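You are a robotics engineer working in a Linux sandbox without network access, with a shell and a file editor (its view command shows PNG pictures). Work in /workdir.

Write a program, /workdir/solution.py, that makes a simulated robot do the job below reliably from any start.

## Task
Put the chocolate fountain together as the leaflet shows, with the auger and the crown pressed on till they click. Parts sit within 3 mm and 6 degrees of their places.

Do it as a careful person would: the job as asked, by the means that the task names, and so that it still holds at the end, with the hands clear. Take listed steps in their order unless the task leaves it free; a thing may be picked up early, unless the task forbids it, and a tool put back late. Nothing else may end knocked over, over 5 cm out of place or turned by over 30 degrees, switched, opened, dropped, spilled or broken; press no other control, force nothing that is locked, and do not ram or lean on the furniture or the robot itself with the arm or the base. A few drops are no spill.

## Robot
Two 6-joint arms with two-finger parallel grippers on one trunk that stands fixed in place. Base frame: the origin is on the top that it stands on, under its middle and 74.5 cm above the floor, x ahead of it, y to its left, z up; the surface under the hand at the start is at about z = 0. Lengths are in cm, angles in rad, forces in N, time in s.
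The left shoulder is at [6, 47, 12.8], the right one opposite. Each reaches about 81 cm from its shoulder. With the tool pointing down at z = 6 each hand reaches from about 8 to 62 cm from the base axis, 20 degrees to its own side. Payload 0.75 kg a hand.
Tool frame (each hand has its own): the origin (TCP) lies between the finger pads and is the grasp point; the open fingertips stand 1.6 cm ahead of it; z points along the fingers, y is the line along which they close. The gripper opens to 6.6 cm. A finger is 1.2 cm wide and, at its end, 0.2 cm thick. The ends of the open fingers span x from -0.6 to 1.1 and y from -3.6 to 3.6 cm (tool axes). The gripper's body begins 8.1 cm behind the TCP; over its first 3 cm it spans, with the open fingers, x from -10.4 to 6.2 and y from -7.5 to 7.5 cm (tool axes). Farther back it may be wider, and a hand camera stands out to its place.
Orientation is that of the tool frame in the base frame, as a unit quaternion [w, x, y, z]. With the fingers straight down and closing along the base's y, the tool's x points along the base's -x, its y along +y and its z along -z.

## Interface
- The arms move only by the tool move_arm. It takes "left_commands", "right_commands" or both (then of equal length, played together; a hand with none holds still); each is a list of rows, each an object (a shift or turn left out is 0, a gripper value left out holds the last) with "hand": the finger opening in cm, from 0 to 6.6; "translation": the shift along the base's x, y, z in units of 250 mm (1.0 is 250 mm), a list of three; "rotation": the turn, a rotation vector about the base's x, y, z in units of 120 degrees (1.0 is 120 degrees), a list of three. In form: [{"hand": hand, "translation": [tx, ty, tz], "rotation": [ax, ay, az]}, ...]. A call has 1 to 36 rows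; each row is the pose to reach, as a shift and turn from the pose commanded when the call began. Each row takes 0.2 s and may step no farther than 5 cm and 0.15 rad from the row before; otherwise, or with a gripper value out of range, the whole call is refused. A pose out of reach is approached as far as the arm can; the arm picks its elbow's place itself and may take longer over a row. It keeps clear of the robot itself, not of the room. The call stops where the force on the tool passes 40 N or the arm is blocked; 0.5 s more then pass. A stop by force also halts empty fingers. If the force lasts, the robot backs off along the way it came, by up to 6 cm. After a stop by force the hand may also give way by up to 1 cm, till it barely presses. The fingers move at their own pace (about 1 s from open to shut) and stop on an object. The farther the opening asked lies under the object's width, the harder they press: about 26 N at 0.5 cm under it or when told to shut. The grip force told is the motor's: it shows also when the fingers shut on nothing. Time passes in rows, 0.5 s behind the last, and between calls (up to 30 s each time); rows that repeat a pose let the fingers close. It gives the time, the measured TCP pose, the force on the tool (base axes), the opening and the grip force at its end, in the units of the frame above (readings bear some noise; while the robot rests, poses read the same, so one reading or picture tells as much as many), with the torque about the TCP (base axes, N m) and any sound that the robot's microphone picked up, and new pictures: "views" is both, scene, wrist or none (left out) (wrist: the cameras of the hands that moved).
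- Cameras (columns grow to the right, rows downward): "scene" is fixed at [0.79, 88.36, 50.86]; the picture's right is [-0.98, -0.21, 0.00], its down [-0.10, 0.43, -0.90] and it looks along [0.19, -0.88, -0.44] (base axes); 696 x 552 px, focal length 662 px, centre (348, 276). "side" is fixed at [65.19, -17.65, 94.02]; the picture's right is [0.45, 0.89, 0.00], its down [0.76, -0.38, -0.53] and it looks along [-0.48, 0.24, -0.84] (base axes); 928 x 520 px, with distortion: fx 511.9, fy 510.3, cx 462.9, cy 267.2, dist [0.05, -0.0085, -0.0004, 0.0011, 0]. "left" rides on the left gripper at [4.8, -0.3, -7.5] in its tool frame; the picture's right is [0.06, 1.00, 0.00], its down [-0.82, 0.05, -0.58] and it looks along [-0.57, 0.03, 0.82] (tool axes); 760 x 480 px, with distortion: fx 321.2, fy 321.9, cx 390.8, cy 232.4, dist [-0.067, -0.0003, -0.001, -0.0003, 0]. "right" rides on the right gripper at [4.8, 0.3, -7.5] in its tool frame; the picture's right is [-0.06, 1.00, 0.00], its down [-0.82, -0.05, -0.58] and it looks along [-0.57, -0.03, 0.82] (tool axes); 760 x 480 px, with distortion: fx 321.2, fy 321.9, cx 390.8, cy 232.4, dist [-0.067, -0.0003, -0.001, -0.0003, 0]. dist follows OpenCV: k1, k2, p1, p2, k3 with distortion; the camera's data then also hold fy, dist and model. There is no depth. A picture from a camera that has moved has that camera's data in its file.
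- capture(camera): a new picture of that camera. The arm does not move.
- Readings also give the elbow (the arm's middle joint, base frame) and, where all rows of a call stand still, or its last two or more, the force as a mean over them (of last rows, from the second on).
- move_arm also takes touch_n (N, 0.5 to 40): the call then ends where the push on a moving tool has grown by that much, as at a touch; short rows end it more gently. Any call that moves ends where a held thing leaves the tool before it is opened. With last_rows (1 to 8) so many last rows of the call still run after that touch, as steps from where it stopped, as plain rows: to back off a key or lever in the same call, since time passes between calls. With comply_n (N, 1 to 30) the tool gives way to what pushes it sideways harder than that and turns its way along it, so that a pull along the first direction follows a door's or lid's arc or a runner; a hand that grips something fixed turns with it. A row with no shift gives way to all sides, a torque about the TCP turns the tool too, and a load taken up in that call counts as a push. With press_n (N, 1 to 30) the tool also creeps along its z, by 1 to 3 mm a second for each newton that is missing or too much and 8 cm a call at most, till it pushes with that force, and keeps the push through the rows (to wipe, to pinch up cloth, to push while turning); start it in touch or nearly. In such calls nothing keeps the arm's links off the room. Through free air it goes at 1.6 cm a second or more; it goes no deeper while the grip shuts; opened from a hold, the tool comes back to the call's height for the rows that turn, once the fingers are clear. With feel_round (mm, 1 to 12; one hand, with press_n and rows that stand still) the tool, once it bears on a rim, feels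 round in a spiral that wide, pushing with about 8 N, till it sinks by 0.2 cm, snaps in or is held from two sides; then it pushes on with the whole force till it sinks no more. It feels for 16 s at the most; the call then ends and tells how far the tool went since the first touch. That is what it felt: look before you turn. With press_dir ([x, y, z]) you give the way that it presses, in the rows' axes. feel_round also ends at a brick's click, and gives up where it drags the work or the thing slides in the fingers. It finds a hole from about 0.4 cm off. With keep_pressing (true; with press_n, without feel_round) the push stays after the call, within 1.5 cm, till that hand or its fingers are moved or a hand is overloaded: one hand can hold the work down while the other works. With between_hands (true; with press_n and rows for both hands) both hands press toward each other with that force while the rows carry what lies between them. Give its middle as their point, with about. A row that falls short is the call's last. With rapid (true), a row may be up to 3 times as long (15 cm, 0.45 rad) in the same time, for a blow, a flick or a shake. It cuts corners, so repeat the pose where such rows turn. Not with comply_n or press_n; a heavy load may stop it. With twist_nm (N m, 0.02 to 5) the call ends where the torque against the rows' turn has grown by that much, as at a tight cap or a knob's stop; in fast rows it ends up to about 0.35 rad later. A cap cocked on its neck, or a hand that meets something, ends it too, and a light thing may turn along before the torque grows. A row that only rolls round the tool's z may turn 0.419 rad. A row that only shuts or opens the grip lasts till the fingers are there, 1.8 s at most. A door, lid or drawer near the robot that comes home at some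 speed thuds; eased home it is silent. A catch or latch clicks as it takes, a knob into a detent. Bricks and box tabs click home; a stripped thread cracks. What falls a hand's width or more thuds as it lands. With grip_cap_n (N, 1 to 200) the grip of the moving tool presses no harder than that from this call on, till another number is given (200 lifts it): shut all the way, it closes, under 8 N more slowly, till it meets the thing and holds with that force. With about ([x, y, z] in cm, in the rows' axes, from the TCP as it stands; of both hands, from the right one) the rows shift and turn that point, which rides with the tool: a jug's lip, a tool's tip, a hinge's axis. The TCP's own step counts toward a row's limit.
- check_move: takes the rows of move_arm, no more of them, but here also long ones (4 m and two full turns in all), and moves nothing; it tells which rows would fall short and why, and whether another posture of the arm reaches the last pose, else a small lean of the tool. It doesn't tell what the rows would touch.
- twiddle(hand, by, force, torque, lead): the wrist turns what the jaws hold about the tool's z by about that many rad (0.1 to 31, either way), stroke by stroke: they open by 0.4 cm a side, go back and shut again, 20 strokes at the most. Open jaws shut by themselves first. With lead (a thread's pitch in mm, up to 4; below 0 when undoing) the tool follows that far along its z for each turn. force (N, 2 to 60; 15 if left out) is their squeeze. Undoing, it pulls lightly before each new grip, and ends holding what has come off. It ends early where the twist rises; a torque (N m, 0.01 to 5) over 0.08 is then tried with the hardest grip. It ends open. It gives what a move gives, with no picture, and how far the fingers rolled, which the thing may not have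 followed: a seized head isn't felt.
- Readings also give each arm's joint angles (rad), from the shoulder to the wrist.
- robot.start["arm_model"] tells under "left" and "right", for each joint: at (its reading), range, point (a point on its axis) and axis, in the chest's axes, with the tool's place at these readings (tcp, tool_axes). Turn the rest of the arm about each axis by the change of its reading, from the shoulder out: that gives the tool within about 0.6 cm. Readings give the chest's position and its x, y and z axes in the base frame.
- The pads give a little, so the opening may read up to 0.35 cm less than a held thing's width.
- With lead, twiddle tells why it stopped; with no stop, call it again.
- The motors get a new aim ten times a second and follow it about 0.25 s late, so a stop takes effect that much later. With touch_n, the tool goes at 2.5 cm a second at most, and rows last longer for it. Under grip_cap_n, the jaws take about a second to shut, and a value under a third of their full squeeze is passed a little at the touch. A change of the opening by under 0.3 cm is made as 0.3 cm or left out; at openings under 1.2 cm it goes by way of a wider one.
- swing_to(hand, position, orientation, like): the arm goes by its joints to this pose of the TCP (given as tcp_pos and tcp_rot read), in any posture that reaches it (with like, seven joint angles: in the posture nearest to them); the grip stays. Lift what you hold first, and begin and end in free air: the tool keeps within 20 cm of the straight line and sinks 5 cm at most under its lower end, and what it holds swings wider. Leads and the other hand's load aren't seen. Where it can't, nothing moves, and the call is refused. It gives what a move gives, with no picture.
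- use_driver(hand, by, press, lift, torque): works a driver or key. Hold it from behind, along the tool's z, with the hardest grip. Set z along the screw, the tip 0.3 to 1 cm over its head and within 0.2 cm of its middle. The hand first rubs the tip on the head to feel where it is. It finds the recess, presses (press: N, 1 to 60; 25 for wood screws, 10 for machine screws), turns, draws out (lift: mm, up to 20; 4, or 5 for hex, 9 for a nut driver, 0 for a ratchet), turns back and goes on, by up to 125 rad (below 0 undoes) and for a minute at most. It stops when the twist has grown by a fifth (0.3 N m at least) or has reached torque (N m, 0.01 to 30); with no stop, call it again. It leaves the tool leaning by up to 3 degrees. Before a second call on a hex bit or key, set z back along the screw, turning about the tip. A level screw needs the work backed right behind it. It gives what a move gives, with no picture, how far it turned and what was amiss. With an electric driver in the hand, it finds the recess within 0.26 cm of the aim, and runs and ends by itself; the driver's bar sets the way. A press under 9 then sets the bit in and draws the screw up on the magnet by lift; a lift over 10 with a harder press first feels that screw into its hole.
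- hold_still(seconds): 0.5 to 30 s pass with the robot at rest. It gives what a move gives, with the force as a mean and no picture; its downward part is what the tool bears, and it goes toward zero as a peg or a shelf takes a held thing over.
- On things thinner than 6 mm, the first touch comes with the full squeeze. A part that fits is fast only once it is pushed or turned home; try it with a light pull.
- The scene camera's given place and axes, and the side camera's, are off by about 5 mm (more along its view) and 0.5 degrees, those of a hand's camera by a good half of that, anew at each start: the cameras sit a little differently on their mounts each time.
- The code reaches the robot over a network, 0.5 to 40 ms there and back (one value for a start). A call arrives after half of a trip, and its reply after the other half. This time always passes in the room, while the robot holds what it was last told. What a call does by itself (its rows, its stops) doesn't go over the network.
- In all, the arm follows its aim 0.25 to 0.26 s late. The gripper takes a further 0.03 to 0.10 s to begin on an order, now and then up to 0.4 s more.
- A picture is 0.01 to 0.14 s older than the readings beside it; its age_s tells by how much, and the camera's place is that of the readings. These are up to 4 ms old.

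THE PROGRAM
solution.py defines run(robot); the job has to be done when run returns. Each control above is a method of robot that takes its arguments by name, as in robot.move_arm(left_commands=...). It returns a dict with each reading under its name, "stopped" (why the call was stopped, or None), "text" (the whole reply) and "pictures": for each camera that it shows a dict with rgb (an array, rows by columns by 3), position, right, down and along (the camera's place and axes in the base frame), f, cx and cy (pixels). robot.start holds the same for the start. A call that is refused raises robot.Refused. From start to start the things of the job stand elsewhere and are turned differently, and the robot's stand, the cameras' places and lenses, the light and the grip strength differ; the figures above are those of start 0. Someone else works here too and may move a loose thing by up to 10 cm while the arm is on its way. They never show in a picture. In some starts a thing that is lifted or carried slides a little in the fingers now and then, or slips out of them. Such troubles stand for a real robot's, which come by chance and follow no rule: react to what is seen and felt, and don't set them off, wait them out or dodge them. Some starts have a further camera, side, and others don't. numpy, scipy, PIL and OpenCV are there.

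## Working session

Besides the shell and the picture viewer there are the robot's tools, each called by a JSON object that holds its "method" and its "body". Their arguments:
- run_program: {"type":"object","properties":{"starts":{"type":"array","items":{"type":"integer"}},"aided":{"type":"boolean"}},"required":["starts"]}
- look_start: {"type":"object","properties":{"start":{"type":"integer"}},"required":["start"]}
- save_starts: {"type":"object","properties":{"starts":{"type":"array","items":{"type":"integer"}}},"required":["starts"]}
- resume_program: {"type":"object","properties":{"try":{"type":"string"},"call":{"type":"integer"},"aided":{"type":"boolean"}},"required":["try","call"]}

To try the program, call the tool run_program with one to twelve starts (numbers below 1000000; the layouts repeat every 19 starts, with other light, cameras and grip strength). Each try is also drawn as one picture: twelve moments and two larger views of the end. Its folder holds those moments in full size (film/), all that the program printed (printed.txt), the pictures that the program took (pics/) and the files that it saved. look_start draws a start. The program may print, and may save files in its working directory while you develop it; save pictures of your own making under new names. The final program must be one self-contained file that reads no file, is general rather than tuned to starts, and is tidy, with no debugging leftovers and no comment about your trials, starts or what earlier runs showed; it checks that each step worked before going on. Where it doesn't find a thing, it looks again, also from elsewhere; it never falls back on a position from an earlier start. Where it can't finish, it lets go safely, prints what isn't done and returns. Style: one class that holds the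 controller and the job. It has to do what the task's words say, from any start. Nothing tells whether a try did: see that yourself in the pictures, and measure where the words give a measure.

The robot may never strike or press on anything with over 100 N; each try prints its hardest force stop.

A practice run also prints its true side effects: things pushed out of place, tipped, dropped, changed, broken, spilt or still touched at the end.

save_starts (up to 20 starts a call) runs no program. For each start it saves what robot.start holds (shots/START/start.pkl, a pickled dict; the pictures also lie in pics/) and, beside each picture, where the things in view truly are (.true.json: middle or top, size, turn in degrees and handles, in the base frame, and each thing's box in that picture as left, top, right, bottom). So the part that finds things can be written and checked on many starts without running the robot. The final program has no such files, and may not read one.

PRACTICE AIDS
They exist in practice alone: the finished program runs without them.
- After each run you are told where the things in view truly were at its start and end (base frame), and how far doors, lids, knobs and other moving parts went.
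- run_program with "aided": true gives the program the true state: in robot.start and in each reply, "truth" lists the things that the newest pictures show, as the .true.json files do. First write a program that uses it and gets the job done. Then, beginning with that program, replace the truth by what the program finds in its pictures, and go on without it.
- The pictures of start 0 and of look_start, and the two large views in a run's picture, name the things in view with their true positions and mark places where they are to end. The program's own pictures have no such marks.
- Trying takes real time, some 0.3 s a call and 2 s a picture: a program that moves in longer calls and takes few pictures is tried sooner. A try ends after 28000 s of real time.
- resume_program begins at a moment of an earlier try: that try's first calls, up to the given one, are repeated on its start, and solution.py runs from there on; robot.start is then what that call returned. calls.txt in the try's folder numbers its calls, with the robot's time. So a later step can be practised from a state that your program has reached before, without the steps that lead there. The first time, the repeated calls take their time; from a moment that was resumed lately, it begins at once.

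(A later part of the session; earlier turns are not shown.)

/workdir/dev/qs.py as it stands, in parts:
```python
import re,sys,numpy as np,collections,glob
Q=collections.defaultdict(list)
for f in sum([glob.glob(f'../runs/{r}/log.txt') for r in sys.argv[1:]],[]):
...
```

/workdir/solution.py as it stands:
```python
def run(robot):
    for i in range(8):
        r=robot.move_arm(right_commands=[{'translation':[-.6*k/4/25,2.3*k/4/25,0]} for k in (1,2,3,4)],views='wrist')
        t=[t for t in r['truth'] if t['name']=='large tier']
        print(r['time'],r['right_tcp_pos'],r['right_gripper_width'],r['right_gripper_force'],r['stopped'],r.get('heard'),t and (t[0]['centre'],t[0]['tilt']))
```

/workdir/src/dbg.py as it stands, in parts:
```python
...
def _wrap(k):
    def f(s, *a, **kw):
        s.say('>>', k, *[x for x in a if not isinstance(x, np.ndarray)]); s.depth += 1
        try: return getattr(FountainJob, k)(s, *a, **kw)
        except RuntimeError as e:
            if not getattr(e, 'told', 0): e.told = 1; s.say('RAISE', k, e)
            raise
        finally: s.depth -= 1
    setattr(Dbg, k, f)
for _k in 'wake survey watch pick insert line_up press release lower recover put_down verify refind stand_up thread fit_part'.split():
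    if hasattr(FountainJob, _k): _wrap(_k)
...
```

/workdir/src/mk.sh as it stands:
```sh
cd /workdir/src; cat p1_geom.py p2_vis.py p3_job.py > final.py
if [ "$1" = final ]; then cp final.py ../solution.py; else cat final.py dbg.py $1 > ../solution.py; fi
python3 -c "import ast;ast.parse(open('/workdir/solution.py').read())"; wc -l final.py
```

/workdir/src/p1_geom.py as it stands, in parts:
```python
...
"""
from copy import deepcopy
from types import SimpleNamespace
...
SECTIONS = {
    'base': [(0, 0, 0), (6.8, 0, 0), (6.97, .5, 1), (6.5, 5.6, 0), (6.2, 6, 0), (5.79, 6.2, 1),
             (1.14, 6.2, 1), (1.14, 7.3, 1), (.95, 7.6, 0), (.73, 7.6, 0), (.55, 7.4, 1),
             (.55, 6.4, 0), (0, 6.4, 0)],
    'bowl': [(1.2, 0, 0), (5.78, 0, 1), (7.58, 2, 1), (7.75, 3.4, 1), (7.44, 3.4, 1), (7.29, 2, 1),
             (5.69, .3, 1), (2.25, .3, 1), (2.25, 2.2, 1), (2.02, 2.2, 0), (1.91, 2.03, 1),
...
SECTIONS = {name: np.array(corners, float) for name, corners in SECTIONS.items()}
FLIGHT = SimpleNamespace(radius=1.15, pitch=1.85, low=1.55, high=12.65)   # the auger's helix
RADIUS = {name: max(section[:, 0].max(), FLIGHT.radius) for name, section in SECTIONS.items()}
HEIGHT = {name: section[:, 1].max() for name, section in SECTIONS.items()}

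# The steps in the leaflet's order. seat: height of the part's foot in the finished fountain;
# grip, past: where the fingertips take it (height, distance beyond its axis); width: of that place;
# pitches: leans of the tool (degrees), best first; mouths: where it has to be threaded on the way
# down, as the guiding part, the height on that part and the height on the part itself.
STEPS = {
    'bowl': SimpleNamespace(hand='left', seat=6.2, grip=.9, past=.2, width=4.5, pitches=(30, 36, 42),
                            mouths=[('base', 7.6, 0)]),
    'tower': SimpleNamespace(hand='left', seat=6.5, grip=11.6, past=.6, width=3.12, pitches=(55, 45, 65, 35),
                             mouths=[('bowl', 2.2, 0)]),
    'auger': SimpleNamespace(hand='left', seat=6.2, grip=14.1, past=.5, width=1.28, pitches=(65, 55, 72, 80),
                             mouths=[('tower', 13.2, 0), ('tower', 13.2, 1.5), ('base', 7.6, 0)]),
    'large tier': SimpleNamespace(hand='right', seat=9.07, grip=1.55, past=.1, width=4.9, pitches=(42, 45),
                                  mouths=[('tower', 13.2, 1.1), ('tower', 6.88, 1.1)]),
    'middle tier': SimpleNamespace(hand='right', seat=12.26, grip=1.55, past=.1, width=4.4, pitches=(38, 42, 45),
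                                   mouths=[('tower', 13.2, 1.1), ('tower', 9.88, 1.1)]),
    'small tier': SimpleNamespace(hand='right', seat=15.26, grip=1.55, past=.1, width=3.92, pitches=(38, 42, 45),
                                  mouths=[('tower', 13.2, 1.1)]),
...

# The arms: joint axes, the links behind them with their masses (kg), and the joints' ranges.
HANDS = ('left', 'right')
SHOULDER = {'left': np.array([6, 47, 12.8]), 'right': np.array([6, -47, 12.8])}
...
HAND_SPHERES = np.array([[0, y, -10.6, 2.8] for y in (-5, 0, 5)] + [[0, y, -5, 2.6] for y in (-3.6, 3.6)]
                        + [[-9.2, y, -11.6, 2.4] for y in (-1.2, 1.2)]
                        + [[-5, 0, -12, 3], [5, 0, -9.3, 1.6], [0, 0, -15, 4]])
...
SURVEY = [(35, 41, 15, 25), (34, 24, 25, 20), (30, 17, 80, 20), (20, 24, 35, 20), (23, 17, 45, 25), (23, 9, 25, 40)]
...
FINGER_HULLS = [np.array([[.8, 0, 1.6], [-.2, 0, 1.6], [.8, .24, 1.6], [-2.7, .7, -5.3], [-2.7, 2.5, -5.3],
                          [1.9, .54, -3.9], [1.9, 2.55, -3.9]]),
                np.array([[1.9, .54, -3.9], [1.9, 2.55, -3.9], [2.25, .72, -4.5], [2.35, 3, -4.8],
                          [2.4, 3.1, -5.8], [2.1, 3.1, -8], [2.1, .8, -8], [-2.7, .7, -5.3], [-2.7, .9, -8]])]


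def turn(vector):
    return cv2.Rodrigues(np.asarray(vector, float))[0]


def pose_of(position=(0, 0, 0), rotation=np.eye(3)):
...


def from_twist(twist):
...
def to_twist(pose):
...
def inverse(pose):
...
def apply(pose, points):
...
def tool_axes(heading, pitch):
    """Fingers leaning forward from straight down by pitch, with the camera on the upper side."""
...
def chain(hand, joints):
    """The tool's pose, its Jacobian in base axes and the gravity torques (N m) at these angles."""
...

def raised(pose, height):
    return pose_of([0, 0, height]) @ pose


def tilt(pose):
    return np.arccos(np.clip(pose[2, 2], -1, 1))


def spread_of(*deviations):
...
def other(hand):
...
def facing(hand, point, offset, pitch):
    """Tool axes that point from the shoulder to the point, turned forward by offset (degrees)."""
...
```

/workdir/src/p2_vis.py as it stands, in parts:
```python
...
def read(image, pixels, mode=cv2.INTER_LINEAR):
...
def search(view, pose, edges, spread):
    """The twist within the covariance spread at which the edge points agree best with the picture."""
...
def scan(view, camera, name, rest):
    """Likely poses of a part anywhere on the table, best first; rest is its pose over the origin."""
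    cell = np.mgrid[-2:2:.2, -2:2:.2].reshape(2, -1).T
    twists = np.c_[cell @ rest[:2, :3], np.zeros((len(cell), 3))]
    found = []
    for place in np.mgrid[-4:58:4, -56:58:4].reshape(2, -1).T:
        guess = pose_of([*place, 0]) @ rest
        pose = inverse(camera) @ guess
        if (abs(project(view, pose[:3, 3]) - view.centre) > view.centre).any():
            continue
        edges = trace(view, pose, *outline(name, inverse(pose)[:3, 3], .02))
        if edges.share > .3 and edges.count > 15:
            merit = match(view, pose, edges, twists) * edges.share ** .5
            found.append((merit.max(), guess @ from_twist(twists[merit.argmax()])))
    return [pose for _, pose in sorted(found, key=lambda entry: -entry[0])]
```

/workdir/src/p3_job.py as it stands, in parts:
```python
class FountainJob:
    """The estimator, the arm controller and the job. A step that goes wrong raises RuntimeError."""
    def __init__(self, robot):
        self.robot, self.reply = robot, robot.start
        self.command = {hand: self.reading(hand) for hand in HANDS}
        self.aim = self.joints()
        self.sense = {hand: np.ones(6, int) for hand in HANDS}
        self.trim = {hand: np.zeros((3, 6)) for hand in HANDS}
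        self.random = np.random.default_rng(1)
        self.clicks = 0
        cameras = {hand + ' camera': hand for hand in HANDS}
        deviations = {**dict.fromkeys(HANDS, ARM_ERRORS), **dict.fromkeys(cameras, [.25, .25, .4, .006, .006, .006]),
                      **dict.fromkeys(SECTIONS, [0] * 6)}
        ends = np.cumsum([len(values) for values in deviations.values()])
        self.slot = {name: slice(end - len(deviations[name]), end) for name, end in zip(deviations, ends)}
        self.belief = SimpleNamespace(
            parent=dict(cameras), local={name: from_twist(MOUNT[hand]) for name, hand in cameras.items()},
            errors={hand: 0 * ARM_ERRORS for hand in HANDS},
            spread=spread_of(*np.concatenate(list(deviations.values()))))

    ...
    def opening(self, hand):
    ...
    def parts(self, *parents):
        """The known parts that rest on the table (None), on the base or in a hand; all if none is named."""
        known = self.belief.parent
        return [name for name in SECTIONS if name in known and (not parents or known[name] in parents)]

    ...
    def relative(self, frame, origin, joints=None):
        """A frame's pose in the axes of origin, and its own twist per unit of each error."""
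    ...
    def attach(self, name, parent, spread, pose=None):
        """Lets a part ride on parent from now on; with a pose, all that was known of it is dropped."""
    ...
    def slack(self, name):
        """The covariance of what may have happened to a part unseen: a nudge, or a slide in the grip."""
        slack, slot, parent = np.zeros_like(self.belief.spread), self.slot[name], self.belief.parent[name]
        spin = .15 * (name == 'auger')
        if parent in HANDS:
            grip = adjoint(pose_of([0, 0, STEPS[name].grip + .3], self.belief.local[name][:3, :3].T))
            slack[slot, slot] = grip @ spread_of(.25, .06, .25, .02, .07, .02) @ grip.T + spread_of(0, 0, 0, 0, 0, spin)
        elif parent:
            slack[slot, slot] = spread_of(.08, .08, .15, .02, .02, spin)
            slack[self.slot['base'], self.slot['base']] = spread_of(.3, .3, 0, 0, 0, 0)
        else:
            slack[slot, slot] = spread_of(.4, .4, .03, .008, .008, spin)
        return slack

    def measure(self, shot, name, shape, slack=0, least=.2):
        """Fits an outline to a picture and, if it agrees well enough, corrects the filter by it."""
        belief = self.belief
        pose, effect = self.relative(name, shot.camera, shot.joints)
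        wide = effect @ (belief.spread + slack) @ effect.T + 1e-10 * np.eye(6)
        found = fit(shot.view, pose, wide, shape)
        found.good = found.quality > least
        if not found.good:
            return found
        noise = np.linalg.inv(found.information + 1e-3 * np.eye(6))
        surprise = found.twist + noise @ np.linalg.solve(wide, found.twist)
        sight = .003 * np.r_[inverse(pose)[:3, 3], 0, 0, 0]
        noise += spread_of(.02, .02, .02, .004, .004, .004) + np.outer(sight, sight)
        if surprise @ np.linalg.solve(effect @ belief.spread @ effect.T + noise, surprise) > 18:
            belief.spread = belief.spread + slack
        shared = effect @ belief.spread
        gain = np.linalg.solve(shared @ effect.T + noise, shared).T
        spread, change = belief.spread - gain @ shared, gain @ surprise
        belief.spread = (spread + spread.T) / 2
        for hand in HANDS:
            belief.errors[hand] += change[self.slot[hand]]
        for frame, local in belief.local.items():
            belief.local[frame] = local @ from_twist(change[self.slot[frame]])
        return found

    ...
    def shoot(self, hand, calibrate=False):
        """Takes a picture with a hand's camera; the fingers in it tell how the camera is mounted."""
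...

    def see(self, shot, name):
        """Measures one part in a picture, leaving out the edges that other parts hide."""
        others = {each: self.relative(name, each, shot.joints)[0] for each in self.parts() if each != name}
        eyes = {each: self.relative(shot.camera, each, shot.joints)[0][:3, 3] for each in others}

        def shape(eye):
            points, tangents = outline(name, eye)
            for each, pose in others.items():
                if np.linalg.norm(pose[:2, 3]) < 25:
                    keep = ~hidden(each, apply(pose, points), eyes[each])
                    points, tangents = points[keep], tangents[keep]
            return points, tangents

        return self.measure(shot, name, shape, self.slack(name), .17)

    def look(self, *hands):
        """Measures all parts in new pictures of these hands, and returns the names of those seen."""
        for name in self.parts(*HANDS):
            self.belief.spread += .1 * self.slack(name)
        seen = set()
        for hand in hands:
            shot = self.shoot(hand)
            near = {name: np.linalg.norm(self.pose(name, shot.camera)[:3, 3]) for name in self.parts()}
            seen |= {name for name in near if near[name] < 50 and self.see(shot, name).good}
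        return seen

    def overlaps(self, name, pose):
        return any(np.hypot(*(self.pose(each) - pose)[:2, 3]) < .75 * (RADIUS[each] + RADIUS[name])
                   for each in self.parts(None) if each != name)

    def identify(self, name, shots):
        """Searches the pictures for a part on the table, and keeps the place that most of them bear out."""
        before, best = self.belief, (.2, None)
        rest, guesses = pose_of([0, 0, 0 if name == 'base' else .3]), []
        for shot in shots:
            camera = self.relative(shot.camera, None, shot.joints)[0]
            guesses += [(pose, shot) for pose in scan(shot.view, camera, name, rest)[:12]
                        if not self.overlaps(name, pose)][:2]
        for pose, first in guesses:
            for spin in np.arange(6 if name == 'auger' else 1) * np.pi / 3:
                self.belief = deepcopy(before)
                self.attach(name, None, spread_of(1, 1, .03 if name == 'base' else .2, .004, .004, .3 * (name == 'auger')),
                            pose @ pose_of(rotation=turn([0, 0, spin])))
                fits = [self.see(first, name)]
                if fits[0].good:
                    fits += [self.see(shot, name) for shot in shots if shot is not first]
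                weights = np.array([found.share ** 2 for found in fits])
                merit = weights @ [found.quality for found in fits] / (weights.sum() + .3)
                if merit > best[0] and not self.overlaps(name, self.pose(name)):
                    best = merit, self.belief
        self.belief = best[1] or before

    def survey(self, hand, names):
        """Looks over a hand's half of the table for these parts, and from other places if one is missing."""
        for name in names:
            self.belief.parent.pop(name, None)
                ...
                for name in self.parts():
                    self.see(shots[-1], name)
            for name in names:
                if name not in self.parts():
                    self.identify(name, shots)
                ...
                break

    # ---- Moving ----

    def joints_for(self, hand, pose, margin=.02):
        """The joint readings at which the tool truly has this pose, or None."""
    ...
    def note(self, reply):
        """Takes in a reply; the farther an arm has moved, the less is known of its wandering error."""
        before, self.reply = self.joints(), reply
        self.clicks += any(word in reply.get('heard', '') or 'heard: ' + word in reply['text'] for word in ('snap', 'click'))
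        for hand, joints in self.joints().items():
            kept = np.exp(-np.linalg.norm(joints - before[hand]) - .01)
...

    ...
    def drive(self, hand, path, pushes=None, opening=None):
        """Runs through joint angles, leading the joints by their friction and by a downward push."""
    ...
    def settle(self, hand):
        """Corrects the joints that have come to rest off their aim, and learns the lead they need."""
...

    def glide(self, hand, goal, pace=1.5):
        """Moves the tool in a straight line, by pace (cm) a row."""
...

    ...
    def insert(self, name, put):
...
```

View /workdir/runs/008_start3/film.png

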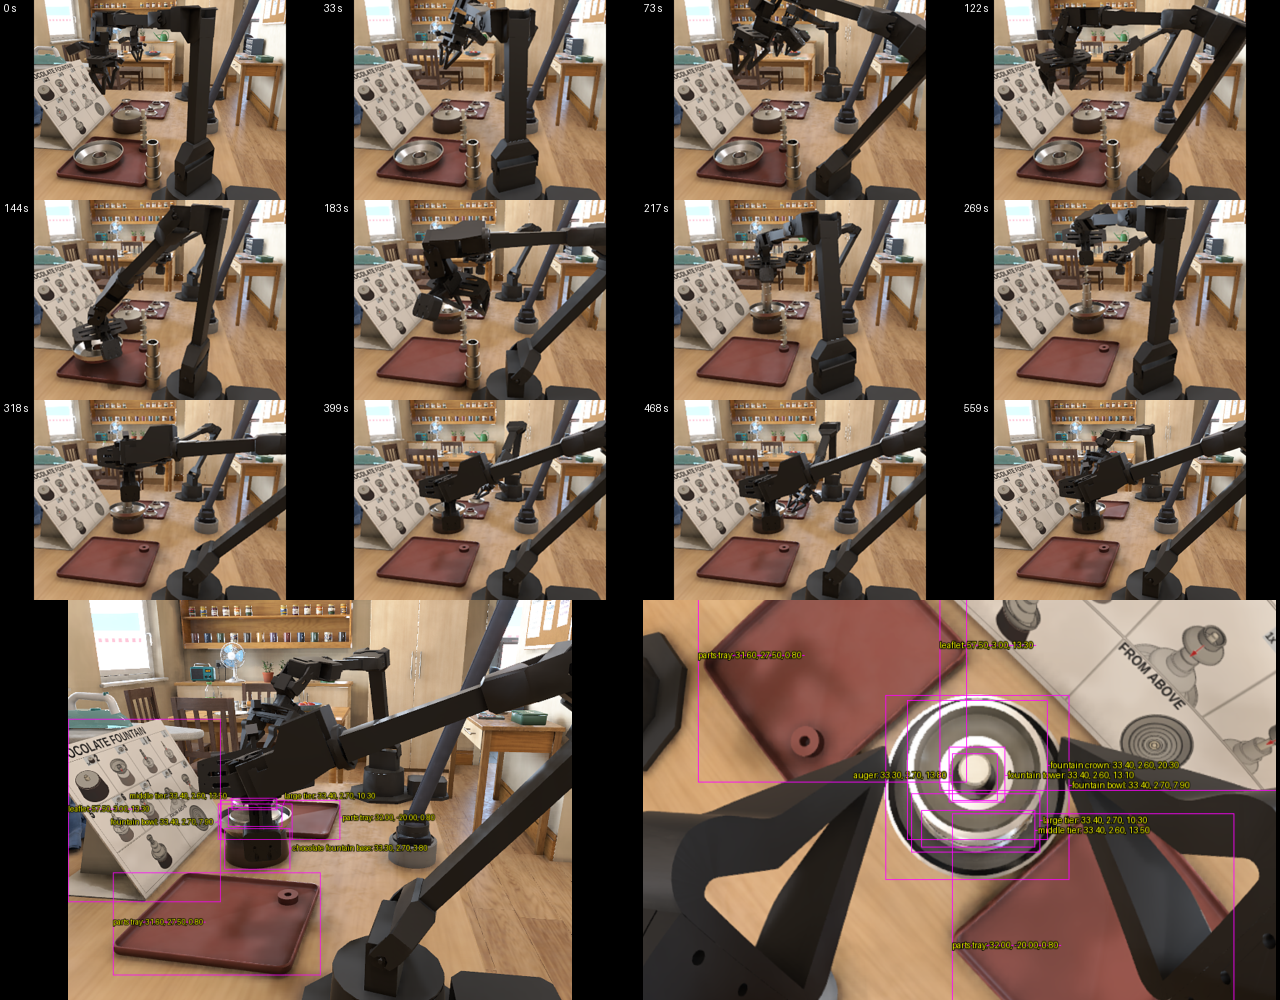

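```bash
cd /workdir/src; mkdir -p old; cp p1_geom.py p2_vis.py p3_job.py old/; python3 - <<'E'
import re
g=open('p1_geom.py').read()
a=g.index("# The steps in the leaflet's order."); b=g.index("# The arms: joint axes")
g=g[:a]+'''# The steps in the leaflet's order. seat: height of the part's foot in the finished fountain;
# grip, past: where the fingertips take it (height, distance beyond its axis); width: of that place;
# pitches: leans of the tool (degrees), best first; mouths: where it has to be threaded on the way
# down, as the guiding part, the height on that part and the height on the part itself.
Step = namedtuple('Step', 'seat grip past width pitches mouths')
STEPS = {
    'bowl': Step(6.2, .6, .2, 4.5, (30, 36, 42), [('base', 7.6, 0)]),
    'tower': Step(6.5, 10.3, .6, 3.12, (55, 45, 65, 35, 78), [('bowl', 2.2, 0)]),
    'auger': Step(6.2, 13.1, .5, 1.28, (65, 55, 72, 80), [('tower', 13.2, 0), ('tower', 13.2, 1.5)]),
    'large tier': Step(9.07, 1.4, .05, 4.9, (42, 45), [('tower', 13.2, 1.1), ('tower', 6.88, 1.1)]),
    'middle tier': Step(12.26, 1.4, .05, 4.4, (38, 42, 45), [('tower', 13.2, 1.1), ('tower', 9.88, 1.1)]),
    'small tier': Step(15.26, 1.4, .05, 3.92, (38, 42, 45), [('tower', 13.2, 1.1)]),
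    'crown': Step(18.9, .7, .3, 5.3, (38, 42, 45, 60), [('tower', 13.2, 0)])}
PRESS_OPENING = {'auger': 0., 'crown': 4.6}   # the parts that click, and how the fingers stand on them

'''+g[b:]
g=g.replace("from copy import deepcopy","from collections import namedtuple\nfrom copy import deepcopy")
g=g.replace('''[2.1, .8, -8], [-2.7, .7, -5.3], [-2.7, .9, -8]])]
''','''[2.1, .8, -8], [-2.7, .7, -5.3], [-2.7, .9, -8]])]
TIP = FINGER_HULLS[0][1]   # the corner that is lowest when the tool leans forward
OPEN = 6.6
''')
open('p1_geom.py','w').write(g)

j=open('p3_job.py').read()
j=j.replace("        self.clicks = 0\n","        self.todo, self.clicked, self.taken_from = list(STEPS), set(), {}\n")
j=j.replace('''            slack[slot, slot] = spread_of(.08, .08, .15, .02, .02, spin)
''','''            slack[slot, slot] = spread_of(.08, .08, .15, .02, .02, spin) * (name in self.todo)
''')
j=j.replace('''noise, surprise) > 18:
            belief.spread = belief.spread + slack
''','''noise, surprise) > 18:
            found.good = found.quality > .22 and found.count >= (50 if name in self.todo[:1] else 100)
            if not found.good:
                return found
            belief.spread = belief.spread + slack
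''')
j=j.replace("def see(self, shot, name):","def see(self, shot, name, doubt=1):").replace("shape, self.slack(name), .17)","shape, doubt * self.slack(name), .17)")
a=j.index("    def look(self"); b=j.index("    # ---- Moving")
j=j[:a]+'''    def look(self, *hands):
        """Measures all parts in new pictures of these hands, and returns the names of those seen."""
        for name in self.parts(*HANDS):
            self.belief.spread += .1 * self.slack(name)
        seen = set()
        for hand in hands:
            shot = self.shoot(hand)
            near = [name for name in self.parts() if np.linalg.norm(self.pose(name, shot.camera)[:3, 3]) < 45]
            seen |= {name for name in near if self.see(shot, name).good}
        return seen | {self.belief.parent[name] for name in seen if name not in self.todo}

    def expect(self, names, *hands):
        """Makes sure of these parts. One that a wider search doesn't show either counts as lost."""
        for name in set(names) - self.look(*hands):
            if not any(self.see(self.shoot(hand), self.marker(name), 6).good for hand in hands[::-1]):
                if name not in self.parts(*HANDS):
                    del self.belief.parent[name]
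                raise RuntimeError(f'the {name} is not seen where it should be')

    def marker(self, name):
        """The part by which this one is recognised: the bowl stands in for the base that it covers."""
        return 'bowl' if name == 'base' and 'bowl' not in self.todo else name

    def overlaps(self, name, pose):
        return any(np.hypot(*(self.pose(each) - pose)[:2, 3]) < .75 * (RADIUS[each] + RADIUS[name])
                   for each in self.parts(None) if each != name)

    def identify(self, name, shots):
        """Searches the pictures for a part on the table, and keeps the place that most of them bear out."""
        before, best, marker = self.belief, (.2, None), self.marker(name)
        lift = STEPS[marker].seat if marker != name else 0
        rest, guesses = pose_of([0, 0, lift if name == 'base' else .3]), []
        for shot in shots:
            camera = self.relative(shot.camera, None, shot.joints)[0]
            guesses += [(merit, raised(pose, -lift), shot) for merit, pose in scan(shot.view, camera, marker, rest)[:12]
                        if not self.overlaps(name, pose)][:2]
        for _, pose, first in sorted(guesses, key=lambda guess: -guess[0])[:12]:
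            for spin in np.arange(6 if name == 'auger' else 1) * np.pi / 3:
                self.belief = deepcopy(before)
                self.attach(name, None, spread_of(1, 1, .03 if name == 'base' else .2, .004, .004, .3 * (name == 'auger')),
                            pose @ pose_of(rotation=turn([0, 0, spin])))
                fits = [self.see(first, marker)]
                if fits[0].good:
                    fits += [self.see(shot, marker) for shot in shots if shot is not first]
                weights = np.array([found.share ** 2 for found in fits])
                merit = weights @ [found.quality for found in fits] / (weights.sum() + .3)
                if merit > best[0] and not self.overlaps(name, self.pose(name)):
                    best = merit, self.belief
        self.belief = best[1] or before
        return best[0]

    def survey(self, hand, scatter):
        """Takes pictures over a hand's half of the table, from places up to scatter off the usual ones."""
        shots = []
        self.park(other(hand))
        for x, y, offset, pitch in SURVEY:
            point = np.array([x, y * np.sign(SHOULDER[hand][1]), 30]) + scatter * self.random.uniform([-.5, -1, 0], 1)
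            self.travel(hand, pose_of(point, facing(hand, point, offset, pitch)))
            shots.append(self.shoot(hand, calibrate=True))
            for name in self.parts():
                self.see(shots[-1], name)
        return shots

    def find(self):
        """Finds all parts whose place isn't known, looking again from elsewhere while one is missing."""
        for scatter in (0, 4, 6, None):
            missing = [name for name in LARGEST_FIRST if name not in self.parts()]
            if not missing:
                return
            if scatter is None:
                raise RuntimeError('not found: ' + ', '.join(missing))
            shots = [shot for hand in HANDS for shot in self.survey(hand, scatter)]
            for name in missing:
                self.identify(name, shots)

'''+j[b:]
j=j.replace("return [name for name in SECTIONS if name in known","return [name for name in LARGEST_FIRST if name in known")
j=j.replace('''        self.clicks += any(word in reply.get('heard', '') or 'heard: ' + word in reply['text'] for word in ('snap', 'click'))
''','''        if re.search('heard:.*(snap|click)', reply['text']):
            self.clicked.update(self.todo[:1])
''')
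a=j.index("    def glide(self"); 
j=j[:a]+'''    def line(self, hand, start, goal, pace):
        """Joint angles that move the tool in a straight line, by pace (cm) a row."""
        step = to_twist(inverse(start) @ goal)
        count = int(np.linalg.norm(step * [1, 1, 1, 20, 20, 20]) / pace) + 1
        path = [self.joints_for(hand, start @ from_twist(step * (i + 1) / count)) for i in range(count)]
        if any(joints is None for joints in path):
            raise RuntimeError(f'the {hand} arm cannot reach {goal[:3, 3].round(1)}')
        return path

    def glide(self, hand, goal, pace):
        path = self.line(hand, self.pose(hand), goal, pace)
        self.aim[hand] = self.joints()[hand]
        self.drive(hand, path)

    def grip(self, hand, opening):
        self.drive(hand, [self.aim[hand]] * 5, opening=np.clip(opening, 0, OPEN))

    def headroom(self):
        """A height just over the fountain as it now stands."""
        return 1 + max([HEIGHT['base']] + [self.belief.local[name][2, 3] + HEIGHT[name] for name in self.parts('base')])

    def aloft(self, hand, pose):
        """The pose raised, as far as the arm can, till the hand and its load are above all other parts."""
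        hanging = max([2] + [np.linalg.norm(self.belief.local[name][:3, 3]) for name in self.parts(hand)])
        lowest = min(pose[2, 3] - hanging, *(apply(pose, HAND_SPHERES[:, :3])[:, 2] - HAND_SPHERES[:, 3]))
        for rise in np.arange(max(HEIGHT['auger'] + 1.5, self.headroom()) + 1.5 - lowest, 0, -.5):
            if self.joints_for(hand, raised(pose, rise), .03) is not None:
                return raised(pose, rise)
        return pose

    def travel(self, hand, goal):
        """Goes up, across by the joints, and down to the goal."""
        here = self.pose(hand)
        if np.linalg.norm(to_twist(inverse(here) @ goal) * [1, 1, 1, 10, 10, 10]) < 1.5:
            return
        end = self.aloft(hand, goal)
        up = self.line(hand, here, self.aloft(hand, here), 2)
        down = self.line(hand, end, end, 2) + self.line(hand, end, goal, 1.7)
        count = int(np.linalg.norm(down[0] - up[-1]) / .08) + 3
        shares = (1 - np.cos(np.linspace(0, np.pi, count + 1)[1:-1, None])) / 2
        self.drive(hand, [*up, *(up[-1] + shares * (down[0] - up[-1])), *down])

    def obstacles(self, ignored=()):
        """Cylinders round the parts, the table top, the robot's stand and all that lies behind the parts."""
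        posts = {name: (self.pose(name), RADIUS[name], HEIGHT[name]) for name in self.parts(None, 'base')}
        back = max([42] + [pose[0, 3] + radius for pose, radius, _ in posts.values()])
        return [*(post for name, post in posts.items() if name not in ignored),
                (np.eye(4), 200, .5), (pose_of([-3, 0, 0]), 8, 100), (pose_of([back + 204, 0, 0]), 200, 10),
                *((pose_of(SHOULDER[hand] * [1, 1, 0]), 7, 14) for hand in HANDS)]

    def approaches(self, hand, frame, past, pitch, rise, obstacles):
        """The free ways, all round a frame's z, to bring the fingertips to its origin and to rise from there."""
        ways = []
        for heading in np.radians(np.arange(0, 360, 8)):
            axes = tool_axes(heading, np.radians(pitch))
            pose = frame @ pose_of(past * np.cross([0, 0, 1], axes[:, 1]) - axes @ TIP, axes)
            path = [self.joints_for(hand, raised(pose, height), .07) for height in np.linspace(0, rise, 4)]
            if any(joints is None for joints in path):
                continue
            arm = chain(hand, path[0])
            gaps = clearances(arm, obstacles)
            if gaps.min() > .8:
                askew = np.arccos(np.clip(pose[:3, 1] @ facing(hand, pose[:3, 3], 0, 0)[:, 1], -1, 1))
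                cramped = max(14 - np.hypot(*(arm.points[4] - SHOULDER[hand])[:2]), 0)
                straight = max(.45 - min(joints[4] for joints in path), 0)
                cost = askew + cramped / 4 + 8 * straight + 8 * abs(pose[2, 1]) + (np.maximum(3.5 - gaps, 0) ** 2).sum()
                ways.append(SimpleNamespace(hand=hand, pose=pose, cost=cost, roll=path[-1][3]))
        return ways

    def park(self, hand):
        point = SHOULDER[hand] * [1, .75, 0] + [26, 0, 32]
        self.travel(hand, pose_of(point, facing(hand, point, 20, 25)))

    def anchor(self, hand):
        """Parks the arm and gives it its command anew as a whole, since rows only ever shift it."""
        self.park(hand)
        pose = self.command[hand]
        orientation = np.roll(Rotation.from_matrix(pose[:3, :3]).as_quat(), 1)
        self.note(self.robot.swing_to(hand=hand, position=pose[:3, 3].tolist(), orientation=orientation.tolist()))

    def watch(self, hand):
        """Holds the idle hand where its camera sees the fountain from the side."""
        base = self.pose('base')[:3, 3]
        line = (SHOULDER[hand] - base)[:2] + [14, 0]
        axes = tool_axes(np.arctan2(-line[1], -line[0]), np.radians(80))
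        for distance, height in [(24, 26), (24, 29), (21, 29), (28, 29), (18, 32)]:
            pose = pose_of([*(base[:2] + distance * line / np.linalg.norm(line)), height], axes)
            joints = self.joints_for(hand, pose, .05)
            if joints is not None and clearances(chain(hand, joints), self.obstacles()).min() > 2:
                return self.travel(hand, pose)
        self.park(hand)

    # ---- The job ----

    def wake(self):
        """Draws both hands back to their own sides, with their cameras turned up front."""
        for hand in HANDS:
            pose = self.pose(hand)
            line = (pose[:3, 3] - SHOULDER[hand])[:2]
            pose[:3, 3] = *(SHOULDER[hand][:2] + 30 * line / np.linalg.norm(line)), 32
            self.glide(hand, pose, 3)
        for hand in HANDS:
            self.anchor(hand)

    def gap(self, name, mouth):
        """Where a part's leading end is, counted from the middle of a mouth."""
        guide, level, height = mouth
        return along(self.pose(name, guide), height)[:3, 3] - [0, 0, level]

    def threaded(self, name):
        """Whether the part has entered its first mouth, so that the fountain would keep it."""
        guide, level, _ = mouth = STEPS[name].mouths[0]
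        gap = self.gap(name, mouth)
        return np.hypot(*gap[:2]) < 1 and gap[2] < -.3 and tilt(self.pose(name)) < .6

    def seated(self, name):
        pose = self.pose(name, 'base')
        middle = along(pose, HEIGHT[name] / 2)[:3, 3] - [0, 0, STEPS[name].seat + HEIGHT[name] / 2]
        return np.hypot(*middle[:2]) < .5 and abs(middle[2]) < .35 and tilt(pose) < .08

    def gripped(self, name, hand):
        return abs(self.opening(hand) - STEPS[name].width) < .6

    def plan(self, name):
        """The best ways for one hand to take the part where it is and to hold it on its seat."""
        step, best = STEPS[name], (np.inf, None, None)
        fountain = ['base', name, *self.parts('base')]
        source, target = along(self.pose(name), step.grip), along(self.pose('base'), step.seat + step.grip)
        there, here = self.obstacles(fountain), self.obstacles(fountain if self.threaded(name) else [name])
        for far, hand in enumerate(sorted(HANDS, key=lambda hand: SHOULDER[hand][1] * (target - source)[1, 3])):
            for rank, pitch in enumerate(step.pitches):
                handicap = 6 * far + rank / 2
                if handicap < best[0]:
                    takes = self.approaches(hand, source, step.past, pitch, max(17 + step.grip - source[2, 3], 9), here)
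                    puts = self.approaches(hand, target, step.past, pitch, self.headroom() + .5 - step.seat, there)
                    best = min([best] + [(handicap + take.cost + put.cost + .4 * (take.roll - put.roll) ** 2, take, put)
                                         for take in takes for put in puts], key=lambda option: option[0])
        if best[1] is None:
            raise RuntimeError(f'there is no free way to carry the {name}')
        return best[1:]

    def close_in(self, name, way, level, heights):
        """Comes down on a level of a part look by look, following it as the pictures place it."""
        offset = (way.pose - along(self.pose(name), level))[:3, 3]
        self.travel(way.hand, raised(way.pose, heights[0]))
        for height in heights[1:]:
            self.expect([name], way.hand)
            way.pose[:3, 3] = along(self.pose(name), level)[:3, 3] + offset
            self.glide(way.hand, raised(way.pose, height), .8)
            self.settle(way.hand)

    def pick(self, name, take):
        step, hand = STEPS[name], take.hand
        self.close_in(name, take, step.grip, (9, 3.3, 0, 0))
        self.grip(hand, step.width - 1.2)
        if not self.gripped(name, hand):
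            del self.belief.parent[name]
            raise RuntimeError(f'the fingers did not close on the {name}')
        self.taken_from[name] = self.pose(name), take.pose
        self.attach(name, hand, spread_of(.1, .1, .05, 0, 0, 0))
        self.belief.spread += .3 * self.slack(name)

    def carry(self, name, put):
        """Lifts the held part, sees that it has come along, and brings it over the fountain."""
        hand = put.hand
        self.glide(hand, raised(self.pose(hand), 3), .6)
        self.expect([name], hand)
        self.travel(hand, raised(put.pose, self.headroom() + .5 - STEPS[name].seat))

    def holding(self, name, mouth, gap):
        """The tool's pose that holds the part upright, with its leading end at gap from the mouth."""
        guide, level, height = mouth
        axes = self.pose(name)[:3, :3]
        point = along(self.pose(guide), level)[:3, 3] + gap - [0, 0, height]
        pose = pose_of(point, turn(np.cross(axes[:, 2], [0, 0, 1])) @ axes) @ inverse(self.belief.local[name])
        if not min(STEPS[name].pitches) - 6 < 180 - np.degrees(tilt(pose)) < max(STEPS[name].pitches) + 15:
            raise RuntimeError(f'the {name} has turned in the fingers')
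        return pose

    def line_up(self, name, mouth, gap):
        """Brings the held part to gap from a mouth, and corrects by the pictures till it is there."""
        hand = self.belief.parent[name]
        for _ in range(4):
            self.glide(hand, self.holding(name, mouth, gap), .6)
            self.settle(hand)
            self.expect([name, 'base'], other(hand), hand)
            miss = self.gap(name, mouth) - gap
            if np.hypot(*miss[:2]) < .1 and abs(miss[2]) < .3 and tilt(self.pose(name)) < .025:
                return

    def thread(self, name, mouth):
        """Lowers the held part a little way into a mouth; where it catches, tries again close by."""
        hand = self.belief.parent[name]
        for scatter in (0, .03, .08, .12, .15, None):
            if self.threaded(name) and self.gap(name, mouth)[2] < -.4:
                return
            if scatter is None:
                raise RuntimeError(f'the {name} catches on the {mouth[0]}')
            aside = np.r_[scatter * self.random.normal(size=2), 0]
            self.line_up(name, mouth, aside + [0, 0, .5])
            self.glide(hand, self.holding(name, mouth, aside - [0, 0, 1]), .25)
            self.expect([name, 'base'], other(hand), hand)

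    def lower(self, name):
        """Lowers the threaded part onto its seat, or as far as the fingers can follow the auger."""
        step, hand = STEPS[name], self.belief.parent[name]
        guide, level, height = mouth = step.mouths[-1]
        depth = step.seat + height - along(self.pose(guide, 'base'), level)[2, 3] - .2
        goal = self.holding(name, mouth, np.array([0, 0, depth]))
        if name == 'auger':
            goal = raised(goal, max(along(self.pose(guide), level)[2, 3] + .2 - apply(goal, TIP)[2], 0))
        self.glide(hand, goal, .4)
        self.look(other(hand), hand)

    def release(self, name, parent):
        """Opens the fingers a little, draws them off upward and opens them wide."""
        hand = self.belief.parent[name]
        self.attach(name, parent, spread_of(.08, .08, .3, .03, .03, .2 * (name == 'auger')))
        self.grip(hand, STEPS[name].width + 1.5)
        self.glide(hand, raised(self.pose(hand), HEIGHT[name] - STEPS[name].grip + 1), .6)
        self.grip(hand, OPEN)

    def place(self, name):
        """Takes the part from where it is, on the table or caught on the fountain, to its seat."""
        take, put = self.plan(name)
        hand, threaded = take.hand, self.threaded(name)
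        if (take.pose - self.pose('base'))[1, 3] * np.sign(SHOULDER[hand][1]) < -5:
            self.park(other(hand))
        else:
            self.watch(other(hand))
        self.pick(name, take)
        if not threaded:
            self.carry(name, put)
        self.watch(other(hand))
        self.expect([name, 'base'], other(hand), hand)
        for mouth in STEPS[name].mouths:
            self.thread(name, mouth)
        self.lower(name)
        self.release(name, 'base')
        self.expect([name, 'base'], other(hand), hand)
        if not self.seated(name):
            raise RuntimeError(f'the {name} does not sit in its place')

    def press(self, name):
        """Pushes a seated part home with the fingertips, harder and harder till it clicks."""
        top, obstacles = along(self.pose(name), HEIGHT[name]), self.obstacles(self.parts('base'))
        ways = [way for hand in HANDS for way in self.approaches(hand, pose_of(top[:3, 3]), .2, 58, 4, obstacles)]
        if not ways:
            raise RuntimeError(f'there is no free way to press the {name}')
        way = min(ways, key=lambda way: way.cost + np.linalg.norm(way.pose - self.pose(way.hand)))
        hand, force = way.hand, 0
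        self.watch(other(hand))
        self.close_in(name, way, HEIGHT[name], (3, 1.2))
        self.grip(hand, PRESS_OPENING[name])
        self.close_in(name, way, HEIGHT[name], (1.2, .5))
        self.glide(hand, raised(way.pose, -.2), .2)
        while name not in self.clicked and force < 36 and np.linalg.norm(self.reply[hand + '_wrist_force']) < 34:
            force += 3
            self.drive(hand, [self.aim[hand]] * 3, force - np.array([2, 1, 0]))
        self.drive(hand, [self.aim[hand]] * 8, np.linspace(force, 0, 8))
        self.glide(hand, raised(way.pose, 2), .5)
        self.grip(hand, OPEN)
        self.expect([name, 'base'], other(hand), hand)
        if name not in self.clicked or not self.seated(name):
            raise RuntimeError(f'the {name} did not click home')

    def fit_part(self, name):
        """Does one step of the leaflet, or what is left of it."""
        self.find()
        if not self.seated(name):
            self.place(name)
        if name in PRESS_OPENING and name not in self.clicked:
            self.press(name)
        spin = to_twist(self.pose(name, 'base'))[5]
        self.attach(name, 'base', spread_of(.06, .06, .03, .004, .004, .2 * (name == 'auger')),
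                    from_twist([0, 0, STEPS[name].seat, 0, 0, spin]))
        self.todo.remove(name)

    def put_down(self, name):
        """Sets the held part back where it was taken from."""
        hand, (rest, take) = self.belief.parent[name], self.taken_from[name]
        goal = raised(take, (rest - take @ self.belief.local[name])[2, 3])
        self.travel(hand, raised(goal, 3))
        self.settle(hand)
        self.glide(hand, goal, .4)
        self.release(name, None)

    def recover(self):
        """Frees the hands: a part still held is left on the fountain if it is threaded, else set back."""
        for name in self.parts(*HANDS):
            if self.gripped(name, self.belief.parent[name]) and not self.threaded(name):
                self.put_down(name)
            del self.belief.parent[name]
        for hand in HANDS:
            self.grip(hand, OPEN)
            self.anchor(hand)

    def attempt(self, action, *arguments):
        """Runs an action and tells whether it went through."""
        try:
            action(*arguments)
        except (RuntimeError, self.robot.Refused) as setback:
            print(f'Setback: {setback}')
            return False
        return True

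    def run(self):
        self.attempt(self.wake)
        setbacks = 0
        while self.todo and setbacks < 3:
            if self.attempt(self.fit_part, self.todo[0]):
                setbacks = 0
            else:
                setbacks += 1
                self.attempt(self.recover)
        self.attempt(self.recover)
        print('Not done: ' + ', '.join(self.todo) if self.todo else 'The fountain is put together.')


def run(robot):
    FountainJob(robot).run()
'''
open('p3_job.py','w').write(j)

g=open('p1_geom.py').read()
g=g.replace("from collections import","import re\nfrom collections import")
g=g.replace('''for name, section in SECTIONS.items()}

# The steps''','''for name, section in SECTIONS.items()}
LARGEST_FIRST = ('bowl', 'base', 'large tier', 'middle tier', 'tower', 'small tier', 'crown', 'auger')

# The steps''')
g=g.replace('''def tilt(pose):''','''def along(pose, height):
    return pose @ pose_of([0, 0, height])


def tilt(pose):''')
g=g.replace('''def raised(pose''','''def clearances(arm, obstacles):
    """The least gap between the arm, behind its fingertips, and each cylinder (pose, radius, height)."""
    centres = np.vstack([apply(arm.pose, HAND_SPHERES[:, :3]), np.linspace(arm.points[2], arm.points[4], 6),
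                         np.linspace(arm.points[1], arm.points[2], 6)[3:]])
    radii, gaps = np.r_[HAND_SPHERES[:, 3], [4] * 9], []
    for pose, radius, height in obstacles:
        x, y, z = apply(inverse(pose), centres).T
        gaps.append(min(np.hypot(np.maximum(np.hypot(x, y) - radius, 0), z - np.clip(z, 0, height)) - radii))
    return np.array(gaps)


def raised(pose''')
open('p1_geom.py','w').write(g)
v=open('p2_vis.py').read()
v=v.replace("    return [pose for _, pose in sorted(found, key=lambda entry: -entry[0])]","    return sorted(found, key=lambda entry: -entry[0])").replace('"""Likely poses of a part anywhere','"""Merits and poses of a part anywhere')
open('p2_vis.py','w').write(v)
d=open('dbg.py').read()
d=d.replace("'wake survey watch pick insert line_up press release lower recover put_down verify refind stand_up thread fit_part'","'wake survey pick carry line_up press release lower recover put_down turn_over thread fit_part'")
d=d.replace("if not isinstance(x, np.ndarray)]","if not isinstance(x, (np.ndarray, SimpleNamespace))]")
open('dbg.py','w').write(d)
E
sh mk.sh; cat ../dev/u5.py; tail -3 p1_geom.py | cat -A | tail -3
```

```text
1015 final.py
import sys; sys.path.insert(0,'/workdir')
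from solution import *
class R:
    Refused=Exception
    def capture(s,camera): return {'pictures':{camera:s.e['pic']},'truth':list(s.e['truth'].values())}
for s in sys.argv[1:]:
    L=pickle.load(open(f'../runs/006_start{s}/log.pkl','rb'))['pics']; r=R(); r.start=L[0]['last']; j=Dbg(r); j.out=sys.stdout
    for h,names in (('left',['bowl','base','tower','auger']),('right',['large tier','middle tier','small tier','crown'])):
        shots=[]
        for e in L:
            if e['cam']==h:
                j.quiet=1; r.e=e; j.note(e['last']); shots.append(j.shoot(h,True))
                for n in j.parts(): j.see(shots[-1],n)
        for n in names: j.identify(n,shots)
    for n in j.parts(): print(n,j.pose(n)[:3,3]-[*j.robot.truth[n]['centre'][:2],j.robot.truth[n]['foot_top_z'][0]],end='; ')
    print()
    for h in HANDS: print(j.belief.errors[h][6:]/ARM_ERRORS[6:])
    return tool_axes(line + np.sign(SHOULDER[hand][1]) * np.radians(offset), np.radians(pitch))$
$
$
```

```bash
cd /workdir/dev; cat > u5.py <<'E'
import sys; sys.path.insert(0,'/workdir')
from solution import *
class R:
    Refused=Exception
    def capture(s,camera): return {'pictures':{camera:s.e['pic']},'truth':list(s.e['truth'].values())}
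for s in sys.argv[1:]:
    L=pickle.load(open(f'../runs/006_start{s}/log.pkl','rb'))['pics']; r=R(); r.start=L[0]['last']; j=Dbg(r); j.out=open('/dev/null','w')
    shots=[]
    for e in L:
        if e['cam'] in HANDS:
            j.quiet=1; r.e=e; j.note(e['last']); shots.append(j.shoot(e['cam'],True))
    t=time.process_time(); M={n:j.identify(n,shots) for n in LARGEST_FIRST}
    print(s,len(shots),round(time.process_time()-t),end=' ')
    for n in j.parts(): print(n[:5],f'{M[n]:.2f}',(j.pose(n)[:3,3]-[*j.robot.truth[n]['centre'][:2],j.robot.truth[n]['foot_top_z'][0]]).round(1),end='; ')
    print(flush=True)
E
export OMP_NUM_THREADS=1 OPENBLAS_NUM_THREADS=1; (python3 u5.py 1 3 4 5 > /tmp/a.txt 2>&1 & python3 u5.py 6 9 10 15 > /tmp/b.txt 2>&1; wait); cat /tmp/a.txt /tmp/b.txt | sed 's/  */ /g'
```

```text
1 8 41 bowl 0.38 [ 0.4 0.3 -0.1]; base 0.47 [0.6 0.2 0. ]; large 0.32 [ 0.6 1.1 -0. ]; middl 0.30 [ 0.7 0.4 -0.2]; tower 0.27 [ 0.4 0.1 -0.3]; small 0.31 [ 0.8 1. -0.2]; crown 0.32 [ 0.8 0.4 -0.1]; auger 0.25 [ 0.5 0.1 -0.1]; 
3 8 45 bowl 0.35 [ 0.5 -0.3 -0. ]; base 0.45 [ 0.2 -0.3 -0. ]; large 0.30 [-0. -0.3 -0. ]; middl 0.30 [0.2 0. 0. ]; tower 0.27 [-0.1 -1.7 -0. ]; small 0.28 [ 0.1 -0.2 -0. ]; crown 0.32 [ 0.3 -0.2 0. ]; auger 0.28 [ 0.4 -0.3 -0.2]; 
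4 8 42 bowl 0.37 [-0.5 -0.2 -0.2]; base 0.44 [-0.4 -0.2 0. ]; large 0.29 [-0.4 -0.1 0. ]; middl 0.26 [-0.4 -0.1 -0. ]; tower 0.26 [-0.6 -0.2 -0.1]; small 0.29 [-0.5 -0.1 -0.2]; crown 0.30 [-0.4 -0.2 -0.1]; auger 0.28 [-0.5 -0.3 -0. ]; 
5 8 41 bowl 0.37 [0.4 0.4 0.1]; base 0.46 [ 0.2 0.4 -0. ]; large 0.33 [ 0.1 0.3 -0. ]; middl 0.30 [ 0. 0.4 -0.1]; tower 0.23 [0.5 0.5 0. ]; small 0.29 [0.1 0.5 0.1]; crown 0.34 [-0.2 0.3 -0.2]; auger 0.27 [ 0.4 0.4 -0. ]; 
6 8 39 bowl 0.38 [-0. -0.9 -0.3]; base 0.43 [-0. 0.9 0.1]; large 0.32 [0.4 1.1 0.1]; middl 0.31 [ 0. 1.1 -0.3]; tower 0.25 [ 1.2 -1.4 -0.3]; small 0.31 [-0.1 1.3 -0.1]; crown 0.27 [ 0.3 1. -0.1]; auger 0.27 [ 0.1 1. -0. ]; 
9 8 41 bowl 0.33 [-0.3 0.2 -0.1]; base 0.44 [-0.1 0.1 -0. ]; large 0.29 [-0.1 0.3 -0. ]; middl 0.29 [-0. 0.2 0. ]; tower 0.24 [-0.3 -0. -0.2]; small 0.28 [-0.1 0.2 -0. ]; crown 0.34 [ 0.1 0.3 -0. ]; auger 0.27 [-0.2 0.1 -0.1]; 
10 8 42 bowl 0.34 [ 0.4 -2.4 -0.2]; base 0.44 [ 0.1 -0.1 0. ]; large 0.31 [ 0.1 -0.1 -0.1]; middl 0.29 [ 0.1 -0. -0.1]; tower 0.23 [ 0.1 -0.1 -0.1]; small 0.27 [ 0.4 0.1 -0.1]; crown 0.32 [-0. -0.1 -0.1]; auger 0.29 [ 0.1 -0.1 -0.1]; 
15 8 37 bowl 0.37 [-0.5 0.2 -0. ]; base 0.43 [-0.4 0.2 -0. ]; large 0.29 [-0.2 0.4 -0.1]; middl 0.29 [-0.2 0.2 -0.1]; tower 0.24 [-0.6 0.1 -0.1]; small 0.30 [-0.3 0.2 -0.1]; crown 0.30 [-0.2 0.3 -0.1]; auger 0.28 [-0.4 0.1 -0.1]; 
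```

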